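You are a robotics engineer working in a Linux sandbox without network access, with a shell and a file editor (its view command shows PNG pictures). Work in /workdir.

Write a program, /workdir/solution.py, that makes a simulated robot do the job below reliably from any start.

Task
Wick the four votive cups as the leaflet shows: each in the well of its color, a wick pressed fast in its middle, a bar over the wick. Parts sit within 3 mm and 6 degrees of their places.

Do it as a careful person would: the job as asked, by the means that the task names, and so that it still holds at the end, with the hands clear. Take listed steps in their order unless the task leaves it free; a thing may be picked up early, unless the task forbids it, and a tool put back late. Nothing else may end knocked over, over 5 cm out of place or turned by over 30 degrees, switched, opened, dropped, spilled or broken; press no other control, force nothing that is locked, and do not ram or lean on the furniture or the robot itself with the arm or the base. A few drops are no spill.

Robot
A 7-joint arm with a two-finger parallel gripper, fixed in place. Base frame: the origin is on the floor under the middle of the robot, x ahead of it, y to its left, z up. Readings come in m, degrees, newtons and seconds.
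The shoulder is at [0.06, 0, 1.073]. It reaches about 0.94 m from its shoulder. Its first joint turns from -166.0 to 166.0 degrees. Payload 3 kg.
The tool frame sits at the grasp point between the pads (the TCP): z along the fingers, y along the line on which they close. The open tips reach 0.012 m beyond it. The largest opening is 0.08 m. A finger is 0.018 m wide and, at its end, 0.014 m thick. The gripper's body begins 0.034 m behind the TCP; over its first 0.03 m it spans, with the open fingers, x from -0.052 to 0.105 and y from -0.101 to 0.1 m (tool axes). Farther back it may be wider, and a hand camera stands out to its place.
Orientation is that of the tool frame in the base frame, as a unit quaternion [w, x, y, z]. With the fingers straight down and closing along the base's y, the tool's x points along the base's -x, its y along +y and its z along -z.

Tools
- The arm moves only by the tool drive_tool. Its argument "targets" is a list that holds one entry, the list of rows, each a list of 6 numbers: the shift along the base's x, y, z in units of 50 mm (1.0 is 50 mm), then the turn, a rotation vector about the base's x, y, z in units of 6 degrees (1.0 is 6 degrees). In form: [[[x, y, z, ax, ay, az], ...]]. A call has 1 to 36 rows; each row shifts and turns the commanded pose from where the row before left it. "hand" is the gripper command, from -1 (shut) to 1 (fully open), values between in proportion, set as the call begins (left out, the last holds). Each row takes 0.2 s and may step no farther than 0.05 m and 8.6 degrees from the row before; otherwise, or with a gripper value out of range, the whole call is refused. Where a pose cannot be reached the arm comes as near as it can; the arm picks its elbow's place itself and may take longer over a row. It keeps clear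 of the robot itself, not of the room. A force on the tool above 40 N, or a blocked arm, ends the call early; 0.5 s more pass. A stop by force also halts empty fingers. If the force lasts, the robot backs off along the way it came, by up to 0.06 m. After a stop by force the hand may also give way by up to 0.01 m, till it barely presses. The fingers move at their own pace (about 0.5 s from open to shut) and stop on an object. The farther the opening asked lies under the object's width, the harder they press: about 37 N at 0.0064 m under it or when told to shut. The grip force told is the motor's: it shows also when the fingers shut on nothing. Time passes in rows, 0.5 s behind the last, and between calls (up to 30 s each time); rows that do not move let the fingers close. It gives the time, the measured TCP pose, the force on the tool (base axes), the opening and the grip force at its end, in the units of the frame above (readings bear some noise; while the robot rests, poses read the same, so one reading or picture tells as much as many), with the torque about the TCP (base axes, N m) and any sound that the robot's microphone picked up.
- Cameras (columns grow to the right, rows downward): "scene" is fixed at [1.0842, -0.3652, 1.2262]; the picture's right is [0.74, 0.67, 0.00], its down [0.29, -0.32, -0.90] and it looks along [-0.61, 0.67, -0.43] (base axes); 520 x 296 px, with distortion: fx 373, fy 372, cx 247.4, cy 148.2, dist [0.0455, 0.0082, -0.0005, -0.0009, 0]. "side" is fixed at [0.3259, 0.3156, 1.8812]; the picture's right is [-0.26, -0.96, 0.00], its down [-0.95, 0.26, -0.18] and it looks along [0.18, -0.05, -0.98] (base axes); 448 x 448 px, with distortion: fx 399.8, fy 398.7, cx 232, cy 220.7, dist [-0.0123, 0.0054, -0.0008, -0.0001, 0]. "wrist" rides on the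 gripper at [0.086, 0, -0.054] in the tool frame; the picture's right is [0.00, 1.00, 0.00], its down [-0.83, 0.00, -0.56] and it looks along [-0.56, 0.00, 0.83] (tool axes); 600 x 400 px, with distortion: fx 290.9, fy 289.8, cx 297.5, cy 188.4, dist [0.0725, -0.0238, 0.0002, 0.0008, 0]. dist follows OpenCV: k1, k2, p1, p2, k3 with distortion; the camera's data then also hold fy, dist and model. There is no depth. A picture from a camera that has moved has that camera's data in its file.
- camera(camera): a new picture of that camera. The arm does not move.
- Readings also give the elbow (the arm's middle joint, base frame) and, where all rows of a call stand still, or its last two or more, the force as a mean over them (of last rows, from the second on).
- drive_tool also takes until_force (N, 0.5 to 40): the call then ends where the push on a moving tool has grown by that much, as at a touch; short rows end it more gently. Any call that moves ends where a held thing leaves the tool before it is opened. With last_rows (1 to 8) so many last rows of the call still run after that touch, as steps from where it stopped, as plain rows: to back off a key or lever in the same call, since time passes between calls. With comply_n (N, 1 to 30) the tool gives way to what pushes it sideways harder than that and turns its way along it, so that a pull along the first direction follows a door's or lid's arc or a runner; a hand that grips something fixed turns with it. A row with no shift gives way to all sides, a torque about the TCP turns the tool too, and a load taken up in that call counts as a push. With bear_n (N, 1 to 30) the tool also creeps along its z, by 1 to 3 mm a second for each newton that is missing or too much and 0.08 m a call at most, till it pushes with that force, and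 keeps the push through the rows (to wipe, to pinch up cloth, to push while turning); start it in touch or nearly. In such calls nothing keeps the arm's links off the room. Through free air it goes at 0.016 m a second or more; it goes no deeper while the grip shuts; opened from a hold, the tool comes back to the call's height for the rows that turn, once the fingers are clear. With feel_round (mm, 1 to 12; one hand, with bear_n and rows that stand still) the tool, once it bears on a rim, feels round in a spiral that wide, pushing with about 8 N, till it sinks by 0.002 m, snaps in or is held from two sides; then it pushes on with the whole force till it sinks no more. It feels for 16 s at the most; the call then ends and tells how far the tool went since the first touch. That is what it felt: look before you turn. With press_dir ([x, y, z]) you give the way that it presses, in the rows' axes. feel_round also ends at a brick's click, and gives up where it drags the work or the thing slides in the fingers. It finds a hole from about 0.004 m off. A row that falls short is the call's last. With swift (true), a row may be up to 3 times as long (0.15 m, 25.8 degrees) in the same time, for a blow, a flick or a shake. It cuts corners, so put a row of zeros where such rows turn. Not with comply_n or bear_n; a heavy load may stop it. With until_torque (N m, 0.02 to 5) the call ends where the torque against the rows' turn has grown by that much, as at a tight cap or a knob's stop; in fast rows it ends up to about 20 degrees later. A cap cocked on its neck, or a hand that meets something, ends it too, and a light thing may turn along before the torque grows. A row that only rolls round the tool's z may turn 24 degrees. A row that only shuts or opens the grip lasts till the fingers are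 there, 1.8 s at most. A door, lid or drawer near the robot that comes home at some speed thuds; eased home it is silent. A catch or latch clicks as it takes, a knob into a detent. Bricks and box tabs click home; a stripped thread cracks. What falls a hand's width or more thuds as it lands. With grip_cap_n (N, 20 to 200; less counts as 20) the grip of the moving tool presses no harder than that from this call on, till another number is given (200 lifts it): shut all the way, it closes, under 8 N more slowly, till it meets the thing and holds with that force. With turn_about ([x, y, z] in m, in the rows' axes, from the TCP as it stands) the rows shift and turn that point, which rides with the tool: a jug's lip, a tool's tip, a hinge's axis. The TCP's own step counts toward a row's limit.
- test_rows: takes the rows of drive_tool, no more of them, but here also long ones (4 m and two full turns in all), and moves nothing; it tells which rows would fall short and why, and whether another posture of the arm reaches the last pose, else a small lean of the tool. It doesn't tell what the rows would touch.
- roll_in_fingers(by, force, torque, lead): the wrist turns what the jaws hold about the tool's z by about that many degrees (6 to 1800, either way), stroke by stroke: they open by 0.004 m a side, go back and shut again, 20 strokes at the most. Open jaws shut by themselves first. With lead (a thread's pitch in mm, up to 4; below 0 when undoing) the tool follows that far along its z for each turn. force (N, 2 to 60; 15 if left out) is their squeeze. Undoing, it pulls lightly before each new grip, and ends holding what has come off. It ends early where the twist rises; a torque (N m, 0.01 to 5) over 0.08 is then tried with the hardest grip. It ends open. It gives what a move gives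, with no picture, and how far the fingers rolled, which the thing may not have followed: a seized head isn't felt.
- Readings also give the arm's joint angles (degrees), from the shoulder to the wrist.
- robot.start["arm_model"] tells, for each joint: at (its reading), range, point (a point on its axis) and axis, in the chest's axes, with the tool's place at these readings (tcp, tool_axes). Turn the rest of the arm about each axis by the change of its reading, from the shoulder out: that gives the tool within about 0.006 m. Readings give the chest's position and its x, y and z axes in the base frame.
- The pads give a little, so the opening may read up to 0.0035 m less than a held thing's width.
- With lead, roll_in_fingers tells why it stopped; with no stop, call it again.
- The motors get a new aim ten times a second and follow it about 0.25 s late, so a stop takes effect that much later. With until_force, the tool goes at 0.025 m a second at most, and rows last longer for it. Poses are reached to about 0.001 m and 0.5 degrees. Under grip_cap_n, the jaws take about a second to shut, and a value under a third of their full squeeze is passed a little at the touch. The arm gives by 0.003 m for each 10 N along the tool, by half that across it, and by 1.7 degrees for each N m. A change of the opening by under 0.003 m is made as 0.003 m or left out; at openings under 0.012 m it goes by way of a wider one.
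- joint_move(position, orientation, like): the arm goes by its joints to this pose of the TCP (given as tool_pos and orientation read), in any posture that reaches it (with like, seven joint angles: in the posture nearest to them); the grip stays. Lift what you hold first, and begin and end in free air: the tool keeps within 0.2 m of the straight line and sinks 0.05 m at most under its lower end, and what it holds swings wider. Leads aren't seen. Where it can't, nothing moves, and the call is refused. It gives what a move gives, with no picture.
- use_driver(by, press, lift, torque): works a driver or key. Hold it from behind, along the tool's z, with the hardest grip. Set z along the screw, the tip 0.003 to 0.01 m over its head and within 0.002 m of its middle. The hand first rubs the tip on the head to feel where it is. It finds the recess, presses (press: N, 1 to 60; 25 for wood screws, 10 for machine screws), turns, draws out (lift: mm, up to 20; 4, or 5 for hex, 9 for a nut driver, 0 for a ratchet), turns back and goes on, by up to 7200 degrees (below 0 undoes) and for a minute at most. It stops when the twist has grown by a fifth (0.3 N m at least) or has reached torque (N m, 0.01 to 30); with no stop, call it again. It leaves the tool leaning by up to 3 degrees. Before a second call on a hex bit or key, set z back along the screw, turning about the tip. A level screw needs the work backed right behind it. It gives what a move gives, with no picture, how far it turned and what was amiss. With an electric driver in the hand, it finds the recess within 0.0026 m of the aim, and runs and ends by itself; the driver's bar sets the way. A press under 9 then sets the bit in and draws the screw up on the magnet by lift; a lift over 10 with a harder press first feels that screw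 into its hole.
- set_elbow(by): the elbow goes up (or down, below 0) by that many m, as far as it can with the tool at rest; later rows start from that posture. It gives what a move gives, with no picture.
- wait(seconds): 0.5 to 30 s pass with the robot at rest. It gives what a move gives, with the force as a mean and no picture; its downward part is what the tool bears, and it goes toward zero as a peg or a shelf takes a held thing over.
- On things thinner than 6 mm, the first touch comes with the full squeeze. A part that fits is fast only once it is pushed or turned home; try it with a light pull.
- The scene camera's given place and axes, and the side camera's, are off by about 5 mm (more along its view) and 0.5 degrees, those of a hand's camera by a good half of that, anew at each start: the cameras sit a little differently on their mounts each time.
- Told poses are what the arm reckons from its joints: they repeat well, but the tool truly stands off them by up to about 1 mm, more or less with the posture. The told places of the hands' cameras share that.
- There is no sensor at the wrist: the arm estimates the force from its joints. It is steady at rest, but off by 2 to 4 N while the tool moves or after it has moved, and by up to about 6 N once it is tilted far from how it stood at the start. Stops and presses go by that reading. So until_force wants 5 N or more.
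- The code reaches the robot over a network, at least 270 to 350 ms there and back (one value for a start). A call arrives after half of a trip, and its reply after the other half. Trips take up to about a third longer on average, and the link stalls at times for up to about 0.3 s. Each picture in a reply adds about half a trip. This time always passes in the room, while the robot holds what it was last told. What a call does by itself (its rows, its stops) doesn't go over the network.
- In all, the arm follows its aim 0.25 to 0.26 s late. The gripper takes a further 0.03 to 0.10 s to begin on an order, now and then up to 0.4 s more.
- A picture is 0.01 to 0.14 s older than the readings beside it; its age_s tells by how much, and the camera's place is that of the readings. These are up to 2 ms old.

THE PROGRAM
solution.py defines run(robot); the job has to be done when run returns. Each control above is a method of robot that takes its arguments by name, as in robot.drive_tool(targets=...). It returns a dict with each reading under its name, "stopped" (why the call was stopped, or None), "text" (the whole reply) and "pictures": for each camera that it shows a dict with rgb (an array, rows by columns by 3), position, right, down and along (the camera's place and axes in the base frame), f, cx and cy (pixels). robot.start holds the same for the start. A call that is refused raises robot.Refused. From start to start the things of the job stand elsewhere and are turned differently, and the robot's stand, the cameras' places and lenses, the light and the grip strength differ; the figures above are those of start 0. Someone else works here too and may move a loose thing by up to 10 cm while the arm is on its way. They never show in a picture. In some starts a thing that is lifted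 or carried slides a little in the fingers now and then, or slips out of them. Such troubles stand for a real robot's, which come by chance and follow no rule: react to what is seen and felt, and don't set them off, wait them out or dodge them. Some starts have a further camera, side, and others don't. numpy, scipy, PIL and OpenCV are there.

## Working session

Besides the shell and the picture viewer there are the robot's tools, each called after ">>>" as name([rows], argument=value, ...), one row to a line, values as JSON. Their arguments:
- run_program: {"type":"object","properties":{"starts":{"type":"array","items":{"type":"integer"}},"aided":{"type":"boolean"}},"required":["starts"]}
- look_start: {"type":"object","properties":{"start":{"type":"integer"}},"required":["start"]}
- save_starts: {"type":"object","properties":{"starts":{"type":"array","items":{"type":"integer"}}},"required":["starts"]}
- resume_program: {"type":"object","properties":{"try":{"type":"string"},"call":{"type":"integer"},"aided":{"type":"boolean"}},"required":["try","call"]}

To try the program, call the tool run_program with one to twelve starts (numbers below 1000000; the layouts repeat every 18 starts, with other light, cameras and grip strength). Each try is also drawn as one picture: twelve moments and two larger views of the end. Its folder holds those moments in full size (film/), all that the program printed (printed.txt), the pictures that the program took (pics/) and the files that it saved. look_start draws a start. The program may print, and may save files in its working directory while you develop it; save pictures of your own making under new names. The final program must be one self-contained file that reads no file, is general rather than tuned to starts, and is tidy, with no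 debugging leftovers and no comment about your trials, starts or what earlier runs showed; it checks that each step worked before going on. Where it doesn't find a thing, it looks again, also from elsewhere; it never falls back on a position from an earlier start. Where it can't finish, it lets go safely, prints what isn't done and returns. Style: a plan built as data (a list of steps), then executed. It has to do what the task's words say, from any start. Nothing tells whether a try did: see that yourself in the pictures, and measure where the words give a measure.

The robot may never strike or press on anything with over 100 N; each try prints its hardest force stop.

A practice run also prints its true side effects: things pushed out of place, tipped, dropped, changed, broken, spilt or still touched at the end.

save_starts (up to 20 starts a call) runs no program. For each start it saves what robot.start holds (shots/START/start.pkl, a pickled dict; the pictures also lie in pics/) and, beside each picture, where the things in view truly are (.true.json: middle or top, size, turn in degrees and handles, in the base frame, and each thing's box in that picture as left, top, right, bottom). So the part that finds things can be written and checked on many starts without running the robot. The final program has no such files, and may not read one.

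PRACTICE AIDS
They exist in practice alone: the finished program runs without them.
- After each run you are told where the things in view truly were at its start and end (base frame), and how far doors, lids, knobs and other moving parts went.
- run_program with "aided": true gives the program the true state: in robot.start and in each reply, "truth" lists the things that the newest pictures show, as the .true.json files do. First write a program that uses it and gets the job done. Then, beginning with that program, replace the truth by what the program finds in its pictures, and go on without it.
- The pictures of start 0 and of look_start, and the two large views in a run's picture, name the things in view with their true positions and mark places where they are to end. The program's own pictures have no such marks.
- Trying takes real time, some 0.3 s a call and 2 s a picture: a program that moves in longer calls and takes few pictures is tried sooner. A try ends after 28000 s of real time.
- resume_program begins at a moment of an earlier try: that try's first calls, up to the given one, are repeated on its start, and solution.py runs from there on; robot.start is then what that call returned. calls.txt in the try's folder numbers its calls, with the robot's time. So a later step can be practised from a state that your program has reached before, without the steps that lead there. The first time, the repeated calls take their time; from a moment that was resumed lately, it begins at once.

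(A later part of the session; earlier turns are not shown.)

```bash
cd /workdir && wc -l src/*.py && cat dev/build.sh && cat src/b_job.py
```

```text
  481 src/a_vision.py
  727 src/b_job.py
   65 src/z_debug.py
 1273 total
#!/bin/sh
cd /workdir; cat src/a_vision.py src/b_job.py > sol.py
if [ "$1" = final ]; then cp sol.py solution.py; else cat sol.py src/z_debug.py $2 > solution.py; fi
python3 -c "import ast;ast.parse(open('/workdir/solution.py').read())"


# ------------------------------------------------------------------------------------------------------------- the arm

CRUISE = 0.925
FULL_STRETCH = 0.712
WRIST_TURN = (-105, 195)


class Setback(Exception):
    """A step went wrong, in a way that another attempt may mend."""


def stance_at(place, heading, tilt=0.0):
    """Where and how the hand stands: x, y, z, the way that its camera side faces away from, its fingers' tilt."""
    return np.array([place[0], place[1], place[2], heading, tilt])


def tool_axes(stance):
    return turn([0, 0, stance[3]]) @ turn([0, -stance[4], 0]) @ np.diag([-1.0, 1, -1])


def backed_off(stance, distance):
    return stance_at(stance[:3] - distance * tool_axes(stance)[:, 2], *stance[3:])


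def raised(stance, z):
    return stance_at([*stance[:2], max(z, stance[2])], *stance[3:])


def azimuth(place):
    return bearing(place[:3] - SHOULDER)


def around(radius, angle, z):
    return level(SHOULDER) + radius * unit(angle) + z * UP


def heading_at(place, heading):
    """The heading, counted the way round that the wrist can turn at this place."""
    return wrap(heading, azimuth(place) + np.mean(WRIST_TURN))


def reachable(stance):
    fingers = tool_axes(stance)[:, 2]
    span = SHOULDER - stance[:3] + 0.21 * fingers
    stretch = np.hypot(span @ fingers, np.linalg.norm(np.cross(span, fingers)) - 0.088)
    return 0.25 < stretch < FULL_STRETCH and WRIST_TURN[0] <= stance[3] - azimuth(stance) <= WRIST_TURN[1]


def sweep(start, goal, step=0.045):
    """Stances from start to goal, swinging round the robot."""
    ends = np.array([[apart(s, SHOULDER), azimuth(s), *s[2:]] for s in (start, goal)])
    change = ends[1] - ends[0]
    length = np.linalg.norm([change[0], np.radians(change[1]) * ends[:, 0].max(), change[2]])
    count = int(max(length / step, np.hypot(*change[3:]) / 7)) + 1
    return [stance_at(around(*values[:3]), *values[3:]) for values in np.linspace(*ends, count + 1)[1:]]


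def hand_boxes(opening):
    """Middles and half sizes of boxes that enclose the hand, and its fingers unless the opening is None."""
    boxes = [[(-0.052, -0.101, -0.064), (0.105, 0.101, -0.034)],
             [(-0.06, -0.101, -0.13), (0.11, 0.101, -0.064)],
             [(-0.07, -0.07, -0.27), (0.07, 0.07, -0.13)]]
    for side in () if opening is None else (-1, 1):
        gap = side * opening / 2
        boxes += [[(-0.009, gap, -0.007), (0.009, gap + side * 0.014, 0.012)],
                  [(-0.013, gap, -0.034), (0.013, gap + side * 0.026, -0.007)]]
    boxes = np.array(boxes)
    return boxes.mean(1), np.abs(boxes[:, 1] - boxes[:, 0]) / 2


def clearance(stance, opening, points):
    """The least gap between the hand and the points or the table."""
    axes, (middles, halves) = tool_axes(stance), hand_boxes(opening)
    local = (points - stance[:3]) @ axes
    gaps = np.linalg.norm(np.maximum(np.abs(local[:, None] - middles) - halves, 0), axis=-1)
    lowest = stance[2] + (middles[:3] @ axes[2] - halves[:3] @ np.abs(axes[2])).min()
    return float(min(gaps.min(initial=1.0), lowest - TABLE))


class Arm:
    def __init__(self, robot):
        self.robot, self.reading = robot, robot.start

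    @property
    def place(self):
        return np.array(self.reading["tool_pos"])

    @property
    def axes(self):
        return Rotation.from_quat(np.roll(self.reading["orientation"], -1)).as_matrix()

    @property
    def stance(self):
        heading, fingers = heading_at(self.place, bearing(self.axes[:, 1]) - 90), self.axes[:, 2]
        return stance_at(self.place, heading, np.degrees(np.arctan2(fingers @ unit(heading), -fingers[2])))

    @property
    def opening(self):
        return self.reading["opening"]

    def drive(self, moves, rest=1, opening=None, **options):
        """Run moves (shift, turn), then rest for some rows. Tells whether all of them ran."""
        rows = []
        for shift, twist in moves:
            count = int(max(np.linalg.norm(shift) / 0.049, np.linalg.norm(twist) / 8.5)) + 1
            rows += [(np.r_[shift / 0.05, twist / 6] / count).tolist()] * count
        rows += [[0.0] * 6] * rest
        if opening is not None:
            options["hand"] = float(opening / 0.04 - 1)
        for first in range(0, len(rows), 36):
            self.reading = self.robot.drive_tool(targets=[rows[first:first + 36]], **options)
            if self.reading["stopped"]:
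                return False
        return True

    def follow(self, stances, opening=None):
        """Go through the stances in free air. Tells whether the last one was reached."""
        places = [self.place] + [stance[:3] for stance in stances]
        axes = [self.axes] + [tool_axes(stance) for stance in stances]
        twists = [Rotation.from_matrix(b @ a.T).as_rotvec(degrees=True) for a, b in zip(axes, axes[1:])]
        self.drive(zip(np.diff(places, axis=0), twists), opening=opening)
        askew = np.degrees(Rotation.from_matrix(axes[-1] @ self.axes.T).magnitude())
        return np.linalg.norm(places[-1] - self.place) < 0.004 and askew < 2

    def shift(self, by, step=0.01, **options):
        count = int(np.linalg.norm(by) / step) + 1
        return self.drive([(by / count, np.zeros(3))] * count, **options)

    def ease(self, by):
        """Shift slowly and stop at a touch. Tells whether the way was free."""
        return self.shift(by, 0.003, until_force=6)

    def rise(self, z):
        if self.place[2] < z - 0.002:
            self.shift((z - self.place[2]) * UP, 0.02)

    def grip(self, opening):
        self.drive([], rest=3, opening=opening)

    def feel_in(self, force, radius):
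        self.drive([], rest=2, bear_n=force, feel_round=radius)

    def lift_elbow(self):
        self.reading = {**self.reading, **self.robot.set_elbow(by=0.2)}

    def picture(self):
        return self.robot.camera(camera="wrist")["pictures"]["wrist"]


# ------------------------------------------------------------------------------------------------------ taking a thing

GRIP_HEIGHT = {"cup": -0.012, "wick": 0.067, "bar": 0.0055}
LOOK_DISTANCE, LAST_LOOK_DISTANCE = 0.1, 0.035
LEAST_GAP, EASY_GAP = 0.004, 0.014


@dataclass
class Grip:
    """A way to take a part. Only a plain grip will do for placing it; with any other it is first set down handier."""
    turned: float
    tilt: float
    along: float
    opening: float
    width: float
    cost: float
    plain: bool

    def stance(self, part):
        place = part.pose[:3] + GRIP_HEIGHT[part.kind] * UP + self.along * unit(part.pose[3])
        return stance_at(place, heading_at(place, part.pose[3] + self.turned), self.tilt)


def grips_for(kind):
    if kind == "bar":
        tilts = (0, -10, 10, -20, -30, -38, -44)
        grips = [Grip(side + skew, tilt, along, 0.034 + 0.0003 * abs(skew), BAR_WIDTH,
                      abs(tilt) + 1.5 * abs(skew) + 800 * abs(along), not (skew or tilt or along))
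                 for side in (0, 180) for skew in (0, -10, 10, -20, 20, -30, 30) for tilt in tilts
                 for along in (0, -0.012, 0.012, -0.024, 0.024)]
        return grips + [Grip(side, tilt, 0, 0.08, BAR_LENGTH, 45 + abs(tilt), False) for side in (90, 270) for tilt in tilts]
    opening, width, steepest = {"cup": (0.076, 2 * CUP_RADIUS, 30), "wick": (0.026, WICK_WIDTH, 45)}[kind]
    return [Grip(turned, tilt, 0, opening, width, abs(tilt), tilt == 0)
            for turned in range(0, 360, 15) for tilt in (0, 10, -10, 20, -20, 30, -30, 38, -38, 45, -45) if abs(tilt) <= steepest]


GRIPS = {kind: grips_for(kind) for kind in GRIP_HEIGHT}


def grip_gap(part, grip, obstacles):
    """The hand's least gap to other things while it comes for the part and lifts it."""
    stance = grip.stance(part)
    way = [backed_off(stance, distance) for distance in (0, 0.03, 0.06, LOOK_DISTANCE)] + [raised(stance, stance[2] + 0.03)]
    if not all(map(reachable, way)) or clearance(stance, None, part.surface()) < LEAST_GAP:
        return 0.0
    near = obstacles[np.linalg.norm(obstacles - stance[:3], axis=1) < 0.35]
    return min(clearance(step, grip.opening, near) for step in way)


def best_grip(part, obstacles, plain_only=False):
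    """The handiest grip that keeps clear of the obstacles, and its cost."""
    def effort(grip):
        return grip.cost + 30 * (not grip.plain) + abs(grip.stance(part)[3] - azimuth(part.pose)) / 30

    best = (None, np.inf)
    for grip in sorted((grip for grip in GRIPS[part.kind] if grip.plain or not plain_only), key=effort):
        if effort(grip) >= best[1]:
            break
        gap = grip_gap(part, grip, obstacles)
        cost = effort(grip) + 6000 * max(EASY_GAP - gap, 0) + 200 * max(0.03 - gap, 0)
        if gap >= LEAST_GAP and cost < best[1]:
            best = grip, cost
    return best


# ------------------------------------------------------------------------------------------------------------- the job

LYING = {"cup": [0.003, 0.003, 0.0005, 0, 0.3, 0.3],
         "wick": [0.003, 0.003, 0.0003, 0, 0.5, 0.5],
         "bar": [0.003, 0.003, 0.0003, 3, 0, 0],
         "plate": [0.003, 0.003, 0.0003, 1, 0, 0]}
FREE = [0.003, 0.003, 0.003, 3, 2, 2]
GOOD_FIT = 0.4
PRESS_DEPTHS = (0.003, 0.0025, 0.002, 0.003, 0.0025, 0.004, 0.002, 0.003, 0.005, 0.0025, 0.007, 0.003)


class Job:
    def __init__(self, robot):
        self.arm = Arm(robot)
        self.mount = np.zeros(6)
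        self.plate = self.leaflet = None
        self.slots, self.loose = {}, []
        self.placed = {colour: {} for colour in COLOURS}
        self.held = self.held_grip = None

    # Knowing where things are

    def look(self):
        return View(self.arm.picture(), self.mount, self.arm.opening)

    def look_from(self, stance):
        self.travel(stance)
        return self.look()

    def fixtures(self):
        """The plate, the leaflet and whatever is in place on the plate."""
        return [part for part in (self.plate, self.leaflet) if part] + \
               [part for parts in self.placed.values() for part in parts.values()]

    def obstacles(self, but=None):
        return np.concatenate([part.surface() for part in self.fixtures() + self.loose if part is not but])

    def well(self, colour):
        return carry([self.slots[colour], WELL_ASIDE, 0], self.plate.pose)

    def still_loose(self, kind, colour=None):
        """How many parts of this kind should lie about."""
        unplaced = sum(kind not in self.placed[name] for name in ([colour] if colour else COLOURS))
        return unplaced - bool(self.held and (self.held.kind, self.held.colour) == (kind, colour))

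    def known(self, kind, colour=None):
        return [part for part in self.loose if (part.kind, part.colour) == (kind, colour)]

    def missing(self):
        wanted = [("cup", colour) for colour in COLOURS] + [("wick", None), ("bar", None)]
        return [key for key in wanted
                if sum(not part.misses and part.score > 0.75 for part in self.known(*key)) < self.still_loose(*key)]

    def take_stock(self, view):
        """Bring the list of loose parts up to date with what the view shows."""
        off_plate = view.without(*[part.surface() for part in self.fixtures()])
        cups = [cup for cup in find_cups(view) if min(apart(cup.pose, point) for point in self.plate.surface()) > 0.02]
        on_wood = off_plate.without(*[cup.surface() for cup in cups])
        sightings = cups + [part for part in find_wicks(view) + find_bars(view) if on_wood.shows(part.pose[:3])[0]]
        for part in self.loose:
            part.misses += bool((off_plate if part.kind == "cup" else on_wood).shows(part.surface()).all())
        for seen in sightings:
            seen.seen_from = float(np.linalg.norm(seen.pose[:3] - view.place))
            twin = next((part for part in self.loose if part.kind == seen.kind and apart(part.pose, seen.pose) < 0.014), None)
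            if twin is None:
                self.loose.append(seen)
                continue
            if seen.seen_from < twin.seen_from or apart(twin.pose, seen.pose) > 0.005:
                seen.pose[3] = wrap(seen.pose[3], twin.pose[3], 180)
                twin.pose, twin.seen_from = seen.pose, seen.seen_from
            if seen.score > twin.score:
                twin.score, twin.colour = seen.score, seen.colour
            twin.misses = 0
        for key in {(part.kind, part.colour) for part in self.loose}:
            surplus = sorted(self.known(*key), key=lambda part: (part.misses, -part.score))[self.still_loose(*key):]
            self.loose = [part for part in self.loose if not (part in surplus and part.misses)]

    def search(self, near):
        """Look from more and more places, beginning near there, till no part is missing."""
        angles = azimuth(self.plate.pose) + np.arange(-60, 61, 15)
        stances = [stance_at(around(radius, angle, z), angle, tilt) for angle in angles[np.abs(angles) < 135]
                   for radius, z, tilt in ((0.52, 1.05, -22), (0.64, 1.0, -8))]
        stances = [stance for stance in stances if clearance(stance, 0.08, self.leaflet.surface()) > 0.04]
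        stances.sort(key=lambda stance: apart(stance, near))
        for stance in stances:
            if not self.missing():
                return
            self.take_stock(self.look_from(stance))

    def track_plate(self, view, *hidden):
        """Measure the plate anew in this view, and move what stands on it along. Tells whether it was there."""
        view = view.without(*hidden, *[part.surface() for parts in self.placed.values() for part in parts.values()])
        pose, quality = measure("plate", view, self.plate.pose, LYING["plate"])
        if quality > 0.6:
            self.move_plate(pose)
        return quality > 0.6

    def move_plate(self, pose):
        for parts in self.placed.values():
            for part in parts.values():
                part.pose[:2] = carry((part.pose[:3] - self.plate.pose[:3]) @ axes_of(self.plate.pose), pose)[:2]
                part.pose[3] += wrap(pose[3] - self.plate.pose[3])
        self.plate.pose = pose

    def find_plate_again(self):
        middle = azimuth(self.plate.pose)
        for angle in middle + np.array([0, -15, 15, -30, 30]):
            view = self.look_from(stance_at(around(0.56, angle, 1.06), angle, -22))
            pose, score = find_plate(view)
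            if score > 0.3:
                self.move_plate(measure("plate", view, pose, LYING["plate"])[0])
                return
        raise Setback("the plate is not to be seen")

    # Getting about

    def route(self, goal):
        """Stances that lead to the goal: up, across by a way that clears the leaflet, and down."""
        start = self.arm.stance
< truncated lines 345-422 >
...se(grip.stance(part)[:3] - self.arm.place) and self.confirm(part, self.look())
        if between and apart(grip.stance(part), self.arm.place) < 0.0025:
            return True
        self.back_away(grip.stance(part))
        return False

    def back_away(self, stance):
        fingers = tool_axes(stance)[:, 2]
        self.arm.shift(((stance[:3] - self.arm.place) @ fingers - LOOK_DISTANCE) * fingers, 0.015)

    def pick_up(self, part, grip):
        """Close on the part and lift it. Tells whether it is held."""
        self.arm.grip(0)
        if not grip.width / 2 < self.arm.opening < grip.width + 0.003:
            self.arm.grip(grip.opening)
            self.back_away(grip.stance(part))
            return False
        self.loose.remove(part)
        self.held, self.held_grip = part, grip
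        self.arm.shift(0.02 * UP, 0.007, rest=0)
        self.check_hold()
        return True

    def free_spot(self):
        """A place on the table where the held part can be set down and then taken with a plain grip."""
        part, grip, obstacles = self.held, self.held_grip, self.obstacles()
        table = Delaunay(np.r_[self.table_marks, self.plate.surface()][:, :2])
        spots = np.array([around(radius, angle, 0) for radius in np.arange(0.45, 0.73, 0.03) for angle in range(-30, 131, 3)])
        spots = [spot for spot in spots[table.find_simplex(spots[:, :2]) >= 0]
                 if np.linalg.norm(obstacles[:, :2] - spot[:2], axis=1).min() > 0.06]
        spots.sort(key=lambda spot: apart(spot, part.pose) + 3 * min(apart(spot, mark) for mark in self.table_marks))
        for margin in (0.03, EASY_GAP):
            for spot in spots:
                for twist in (0, 30, -30, 60, -60, 90, -90):
                    yaw = part.pose[3] + azimuth(spot) - azimuth(part.pose) + twist
                    laid = Part(part.kind, pose_at(spot, ON_TABLE[part.kind], yaw), 0.9, part.colour)
                    if grip_gap(laid, grip, obstacles) < min(margin, clearance(grip.stance(laid), None, laid.surface()) - 0.001):
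                        continue
                    if best_grip(laid, obstacles, plain_only=True)[1] < 6:
                        return laid
        raise Setback("there is no free place on the table")

    def set_down(self):
        """Put the held part on a free place of the table and leave it there."""
        laid, grip = self.free_spot(), self.held_grip
        stance = grip.stance(laid)
        self.travel(raised(stance, stance[2] + 0.02))
        self.arm.ease(stance[:3] + 0.001 * UP - self.arm.place)
        self.held = None
        self.arm.grip(grip.opening)
        self.back_away(stance)
        laid.pose[3] = {"bar": stance[3] + 90 * (grip.width == BAR_LENGTH)}.get(laid.kind, 0)
        self.loose.append(laid)

    def fetch(self, kind, colour=None):
        """End up holding such a part with a plain grip."""
        for _ in range(12):
            if self.held and self.held_grip.plain and (self.held.kind, self.held.colour) == (kind, colour):
                return
            if self.held:
                self.set_down()
            part, grip = self.choose(kind, colour)
            if self.approach(part, grip):
                self.pick_up(part, grip)
        raise Setback(f"no {kind} could be picked up")

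    # Working over a well

    def station(self, colour, z):
        """The hand's stance over a well, with its fingers closing along the plate."""
        well = self.well(colour)
        stances = [stance_at([*well[:2], 0.815], heading_at(well, self.plate.pose[3] + side)) for side in (-90, 90)]
        best = min(stances, key=lambda stance: abs(stance[3] - azimuth(well)) + 1000 * (not reachable(stance))
                   + 10000 * max(0.025 - clearance(stance, 0.03, self.leaflet.surface()), 0))
        return raised(best, z)

    def hover(self, colour, z):
        """Go over a well and make sure of the plate; gives the view from there."""
        for _ in range(3):
            view = self.look_from(self.station(colour, z))
            hidden = [carry(SURFACES[self.held.kind] * 1.15, self.held_pose())] if self.held else []
            if not self.track_plate(view, *hidden):
                self.find_plate_again()
            elif apart(self.well(colour), self.arm.place) < 0.004:
                return view
        raise Setback("the plate does not stay put")

    def measure_held(self, view, guess):
        kind = "whole cup" if self.held.kind == "cup" else self.held.kind
        search = (0.012, 0.002, 0) if kind == "wick" else (0.006, 0.001, 0.007)
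        spread = FREE if kind == "bar" else np.multiply(FREE, [1, 1, 1, 0, 1, 1])
        pose, quality = measure(kind, view, guess, spread, search)
        if quality < GOOD_FIT:
            self.check_hold()
            raise Setback(f"the {self.held.kind} does not show in the fingers")
        return pose

    def measure_rim(self, colour, view, spread=LYING["cup"], search=(0.003, 0.003, 0)):
        pose, quality = measure("cup", view, pose_at(self.well(colour), SEATED_RIM), spread, search)
        if quality < GOOD_FIT:
            raise Setback(f"the {colour} cup does not show in its well")
        return pose

    def line_up(self, miss_in, tolerance):
        """Shift sideways till the held part is over its aim; miss_in(view, held pose) tells what is left to go."""
        for _ in range(4):
            view = self.look()
            pose = self.measure_held(view, self.held_pose())
            miss = level(miss_in(view.without(carry(SURFACES[self.held.kind], pose)), pose))
            if np.linalg.norm(miss) > tolerance / 2:
                self.arm.shift(miss, 0.004)
            if np.linalg.norm(miss) < tolerance:
                break
        return pose

    def let_go(self, colour, opening):
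        part, self.held = self.held, None
        self.arm.grip(opening)
        part.pose = pose_at(self.well(colour), IN_PLACE[part.kind], self.arm.stance[3] * (part.kind == "bar"))
        self.placed[colour][part.kind] = part
        self.arm.shift(0.03 * UP, 0.006, rest=0)

    # The steps

    def survey(self):
        """Find the plate, the leaflet and the parts, and how the camera truly sits."""
        scene = self.arm.robot.start["pictures"]["scene"]
        eye, along = np.array(scene["position"]), np.array(scene["along"])
        middle = azimuth(eye + along * (TABLE - eye[2]) / along[2])
        views, angles = [], []

        def look_round(wanted):
            wanted = [angle for angle in np.clip(wanted, -125, 125) if all(abs(angle - done) > 9 for done in angles)]
            while wanted:
                angle = min(wanted[0], wanted[-1], key=lambda end: abs(end - azimuth(self.arm.place)))
                wanted = [other for other in wanted if abs(other - angle) > 9]
                views.append(self.look_from(stance_at(around(0.56, angle, 1.06), angle, -22)))
                angles.append(angle)

        for width in (20, 50, 110):
            look_round(middle + np.arange(-width, width + 1, 20))
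            plate, score = max(map(find_plate, views), key=lambda found: found[1])
            if score > 0.45:
                break
        else:
            raise Setback("the plate is not to be seen")
        look_round(azimuth(plate) + np.arange(-45, 46, 18))
        leaflet, score = find_leaflet(views, plate)
        if score < 0.5:
            raise Setback("the leaflet is not to be seen")
        self.plate, self.leaflet = Part("plate", plate), Part("leaflet", leaflet)

        views += [self.look_from(self.plate_view(twist)) for twist in (175, 90, 0, -90)]
        whole = [view for view in views if view.shows(posed(PLATE_EDGES, plate)[0]).mean() > 0.5]
        self.mount, self.plate.pose, quality = calibrate(whole, plate)
        for view in views:
            view.remount(self.mount)
        self.slots = read_labels(views, self.plate.pose)
        if quality < 0.6 or len(self.slots) < len(COLOURS):
            raise Setback("the plate's wells and labels cannot be made out")
        self.leaflet.pose = fit(lambda pose: [(view, posed(LEAFLET_EDGES, pose), 0) for view in views], leaflet,
                                [0.006, 0.006, 0, 1, 0, 0], (7, 5, 4, 3, 2, 2))[0] - np.r_[0.004 * unit(leaflet[3] + 90), 0, 0, 0]
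        for view in views:
            self.take_stock(view)
        self.search(self.arm.place)
        self.table_marks = np.array([part.pose[:3] for part in self.loose if part.score > 0.75])

    def plate_view(self, twist):
        """A stance that shows the plate to a hand turned by so much from straight out."""
        outward = azimuth(self.plate.pose)
        for inward in np.arange(0.04, 0.3, 0.02):
            for tilt in (-34, -20, -10, 0) if twist > 135 else (-20, -10, 0):
                axes = tool_axes([0, 0, 0, outward + twist, tilt])
                place = self.plate.pose[:3] - inward * unit(outward) - axes @ (CAMERA_PLACE + 0.26 * CAMERA_AXES[:, 2])
                stance = raised(stance_at(place, outward + twist, tilt), 0.93)
                if reachable(stance) and clearance(stance, 0.08, self.leaflet.surface()) > 0.04:
                    return stance
        raise Setback("there is no room to look at the plate")

    def seat_cup(self, colour):
        self.fetch("cup", colour)
        self.hover(colour, 0.88)
        self.arm.shift(self.well(colour) + (0.012 + CUP_HEIGHT + GRIP_HEIGHT["cup"]) * UP - self.arm.place, 0.015)

        def miss_in(view, cup):
            if not self.track_plate(view):
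                raise Setback("the plate has moved")
            return self.well(colour) - carry([0, 0, -CUP_HEIGHT], cup)

        cup = self.line_up(miss_in, 0.0007)
        seated = self.arm.place[2] + SEATED_RIM - cup[2]
        self.arm.ease((seated - 0.001 - self.arm.place[2]) * UP)
        if self.arm.place[2] > seated + 0.003:
            self.arm.feel_in(10, 4)
        self.check_hold()
        if self.arm.place[2] > seated + 0.003:
            raise Setback("the cup does not go into its well")
        self.let_go(colour, 0.066)
        self.inspect(colour)

    def fix_wick(self, colour):
        self.fetch("wick")
        self.hover(colour, 0.89)
        wick = self.line_up(lambda view, wick: self.measure_rim(colour, view)[:3] - wick[:3], 0.001)
        self.arm.shift((IN_PLACE["wick"] + 0.016 - wick[2]) * UP, 0.01)
        self.arm.ease(-0.0145 * UP)
        fast = False
        for depth in PRESS_DEPTHS:
            self.straighten_wick()
            fast = self.press_and_pull(colour, depth)
            if fast:
                break
            self.arm.shift(0.016 * UP, 0.005, rest=0)
            self.arm.ease(-0.0205 * UP)
        if not fast:
            self.straighten_wick()
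            self.arm.shift(-0.002 * UP, 0.001, rest=2)
            print(f"The wick in the {colour} cup is pressed home, but did not stand the trial pull.")
        self.let_go(colour, 0.018)
        self.inspect(colour)

    def straighten_wick(self):
        """Let the wick settle upright in the middle of the cup, and take it again."""
        self.check_hold()
        self.arm.grip(0.016)
        self.arm.shift((IN_PLACE["wick"] + GRIP_HEIGHT["wick"] - self.arm.place[2]) * UP)
        self.arm.grip(0)
        self.check_hold()

    def press_and_pull(self, colour, depth):
        """Press the wick down, then pull lightly. Tells whether the cup comes along."""
        movable = [0.002, 0.002, 0.003, 0, 1, 1]
        before = self.measure_rim(colour, self.look(), movable)
        self.arm.shift(-depth * UP, 0.001, rest=2)
        for lift in (depth + 0.003, 0.003):
            self.arm.shift(lift * UP, 0.0015)
            if self.measure_rim(colour, self.look(), movable, (0.001, 0.001, 0.007))[2] - before[2] > 0.0013:
                return True
        return False

    def wick_offset(self, colour):
        """Where the standing wick's tip is, from its cup's middle, as seen from either side of the held bar."""
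        station, views, rims = self.station(colour, 0.872), [], []
        for side in (-1, 1):
            self.arm.shift(station[:3] + side * 0.04 * unit(station[3] + 90) - self.arm.place, 0.02)
            views.append(self.look().without(carry(SURFACES["bar"] * 1.1, self.held_pose())))
            rims.append(self.measure_rim(colour, views[-1]))

        def model(offset):
            foot = (IN_PLACE["wick"] - SEATED_RIM) * UP
            return [(view, posed(ROD, np.r_[rim[:3] + foot, 0, 0, 0] + offset), WICK_WIDTH) for view, rim in zip(views, rims)]

        offset, quality = fit(model, np.zeros(6), [0.001, 0.001, 0, 0, 1.5, 1.5], (6, 4, 3, 2, 1.5, 1.5))
        if quality < GOOD_FIT:
            raise Setback(f"no wick stands upright in the {colour} cup")
        return level(carry([0, 0, WICK_HEIGHT - 0.015], offset))

    def lay_bar(self, colour):
        self.fetch("bar")
        self.hover(colour, 0.885)
        offset = self.wick_offset(colour)
        self.arm.shift(self.station(colour, 0.872)[:3] - self.arm.place, 0.02, rest=0)
        self.arm.shift(-0.011 * UP, 0.006)
        bar = self.line_up(lambda view, bar: self.measure_rim(colour, view)[:3] + offset - carry([0, 0, -0.007], bar), 0.0004)
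        seated = self.arm.place[2] + IN_PLACE["bar"] - bar[2]
        self.arm.ease((seated - self.arm.place[2]) * UP)
        self.check_hold()
        if self.arm.place[2] > seated + 0.002:
            raise Setback("the bar does not go down onto the cup")
        self.let_go(colour, 0.023)
        self.inspect(colour)

    def inspect(self, colour):
        """Check that what was put into this well sits as it should."""
        self.hover(colour, 0.885)

    def withdraw(self):
        self.arm.rise(CRUISE)
        angle = azimuth(self.arm.place)
        self.travel(stance_at(around(0.5, angle, 1.05), angle, -10), 0.08)


# ------------------------------------------------------------------------------------------------------------ the plan

@dataclass
class Step:
    name: str
    action: object
    arguments: tuple = ()
    needs: tuple = ()


PLAN = [
    Step("survey of the table", Job.survey),
    *[Step(f"{c} cup", Job.seat_cup, (c,), ("survey of the table",)) for c in COLOURS],
    *[Step(f"wick in the {c} cup", Job.fix_wick, (c,), (f"{c} cup",)) for c in COLOURS],
    *[Step(f"bar on the {c} cup", Job.lay_bar, (c,), (f"wick in the {c} cup",)) for c in COLOURS],
    Step("withdrawal of the hand", Job.withdraw),
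]
ATTEMPTS = 4


def run(robot):
    job, done = Job(robot), set()
    for step in PLAN:
        for _ in range(ATTEMPTS * done.issuperset(step.needs)):
            try:
                step.action(job, *step.arguments)
                done.add(step.name)
                break
            except (Setback, robot.Refused) as setback:
                print(f"{step.name}: {setback}")
                job.arm.rise(CRUISE)
    undone = [step.name for step in PLAN if step.name not in done]
    print("Not done: " + ", ".join(undone) if undone else "All four cups are wicked.")
```

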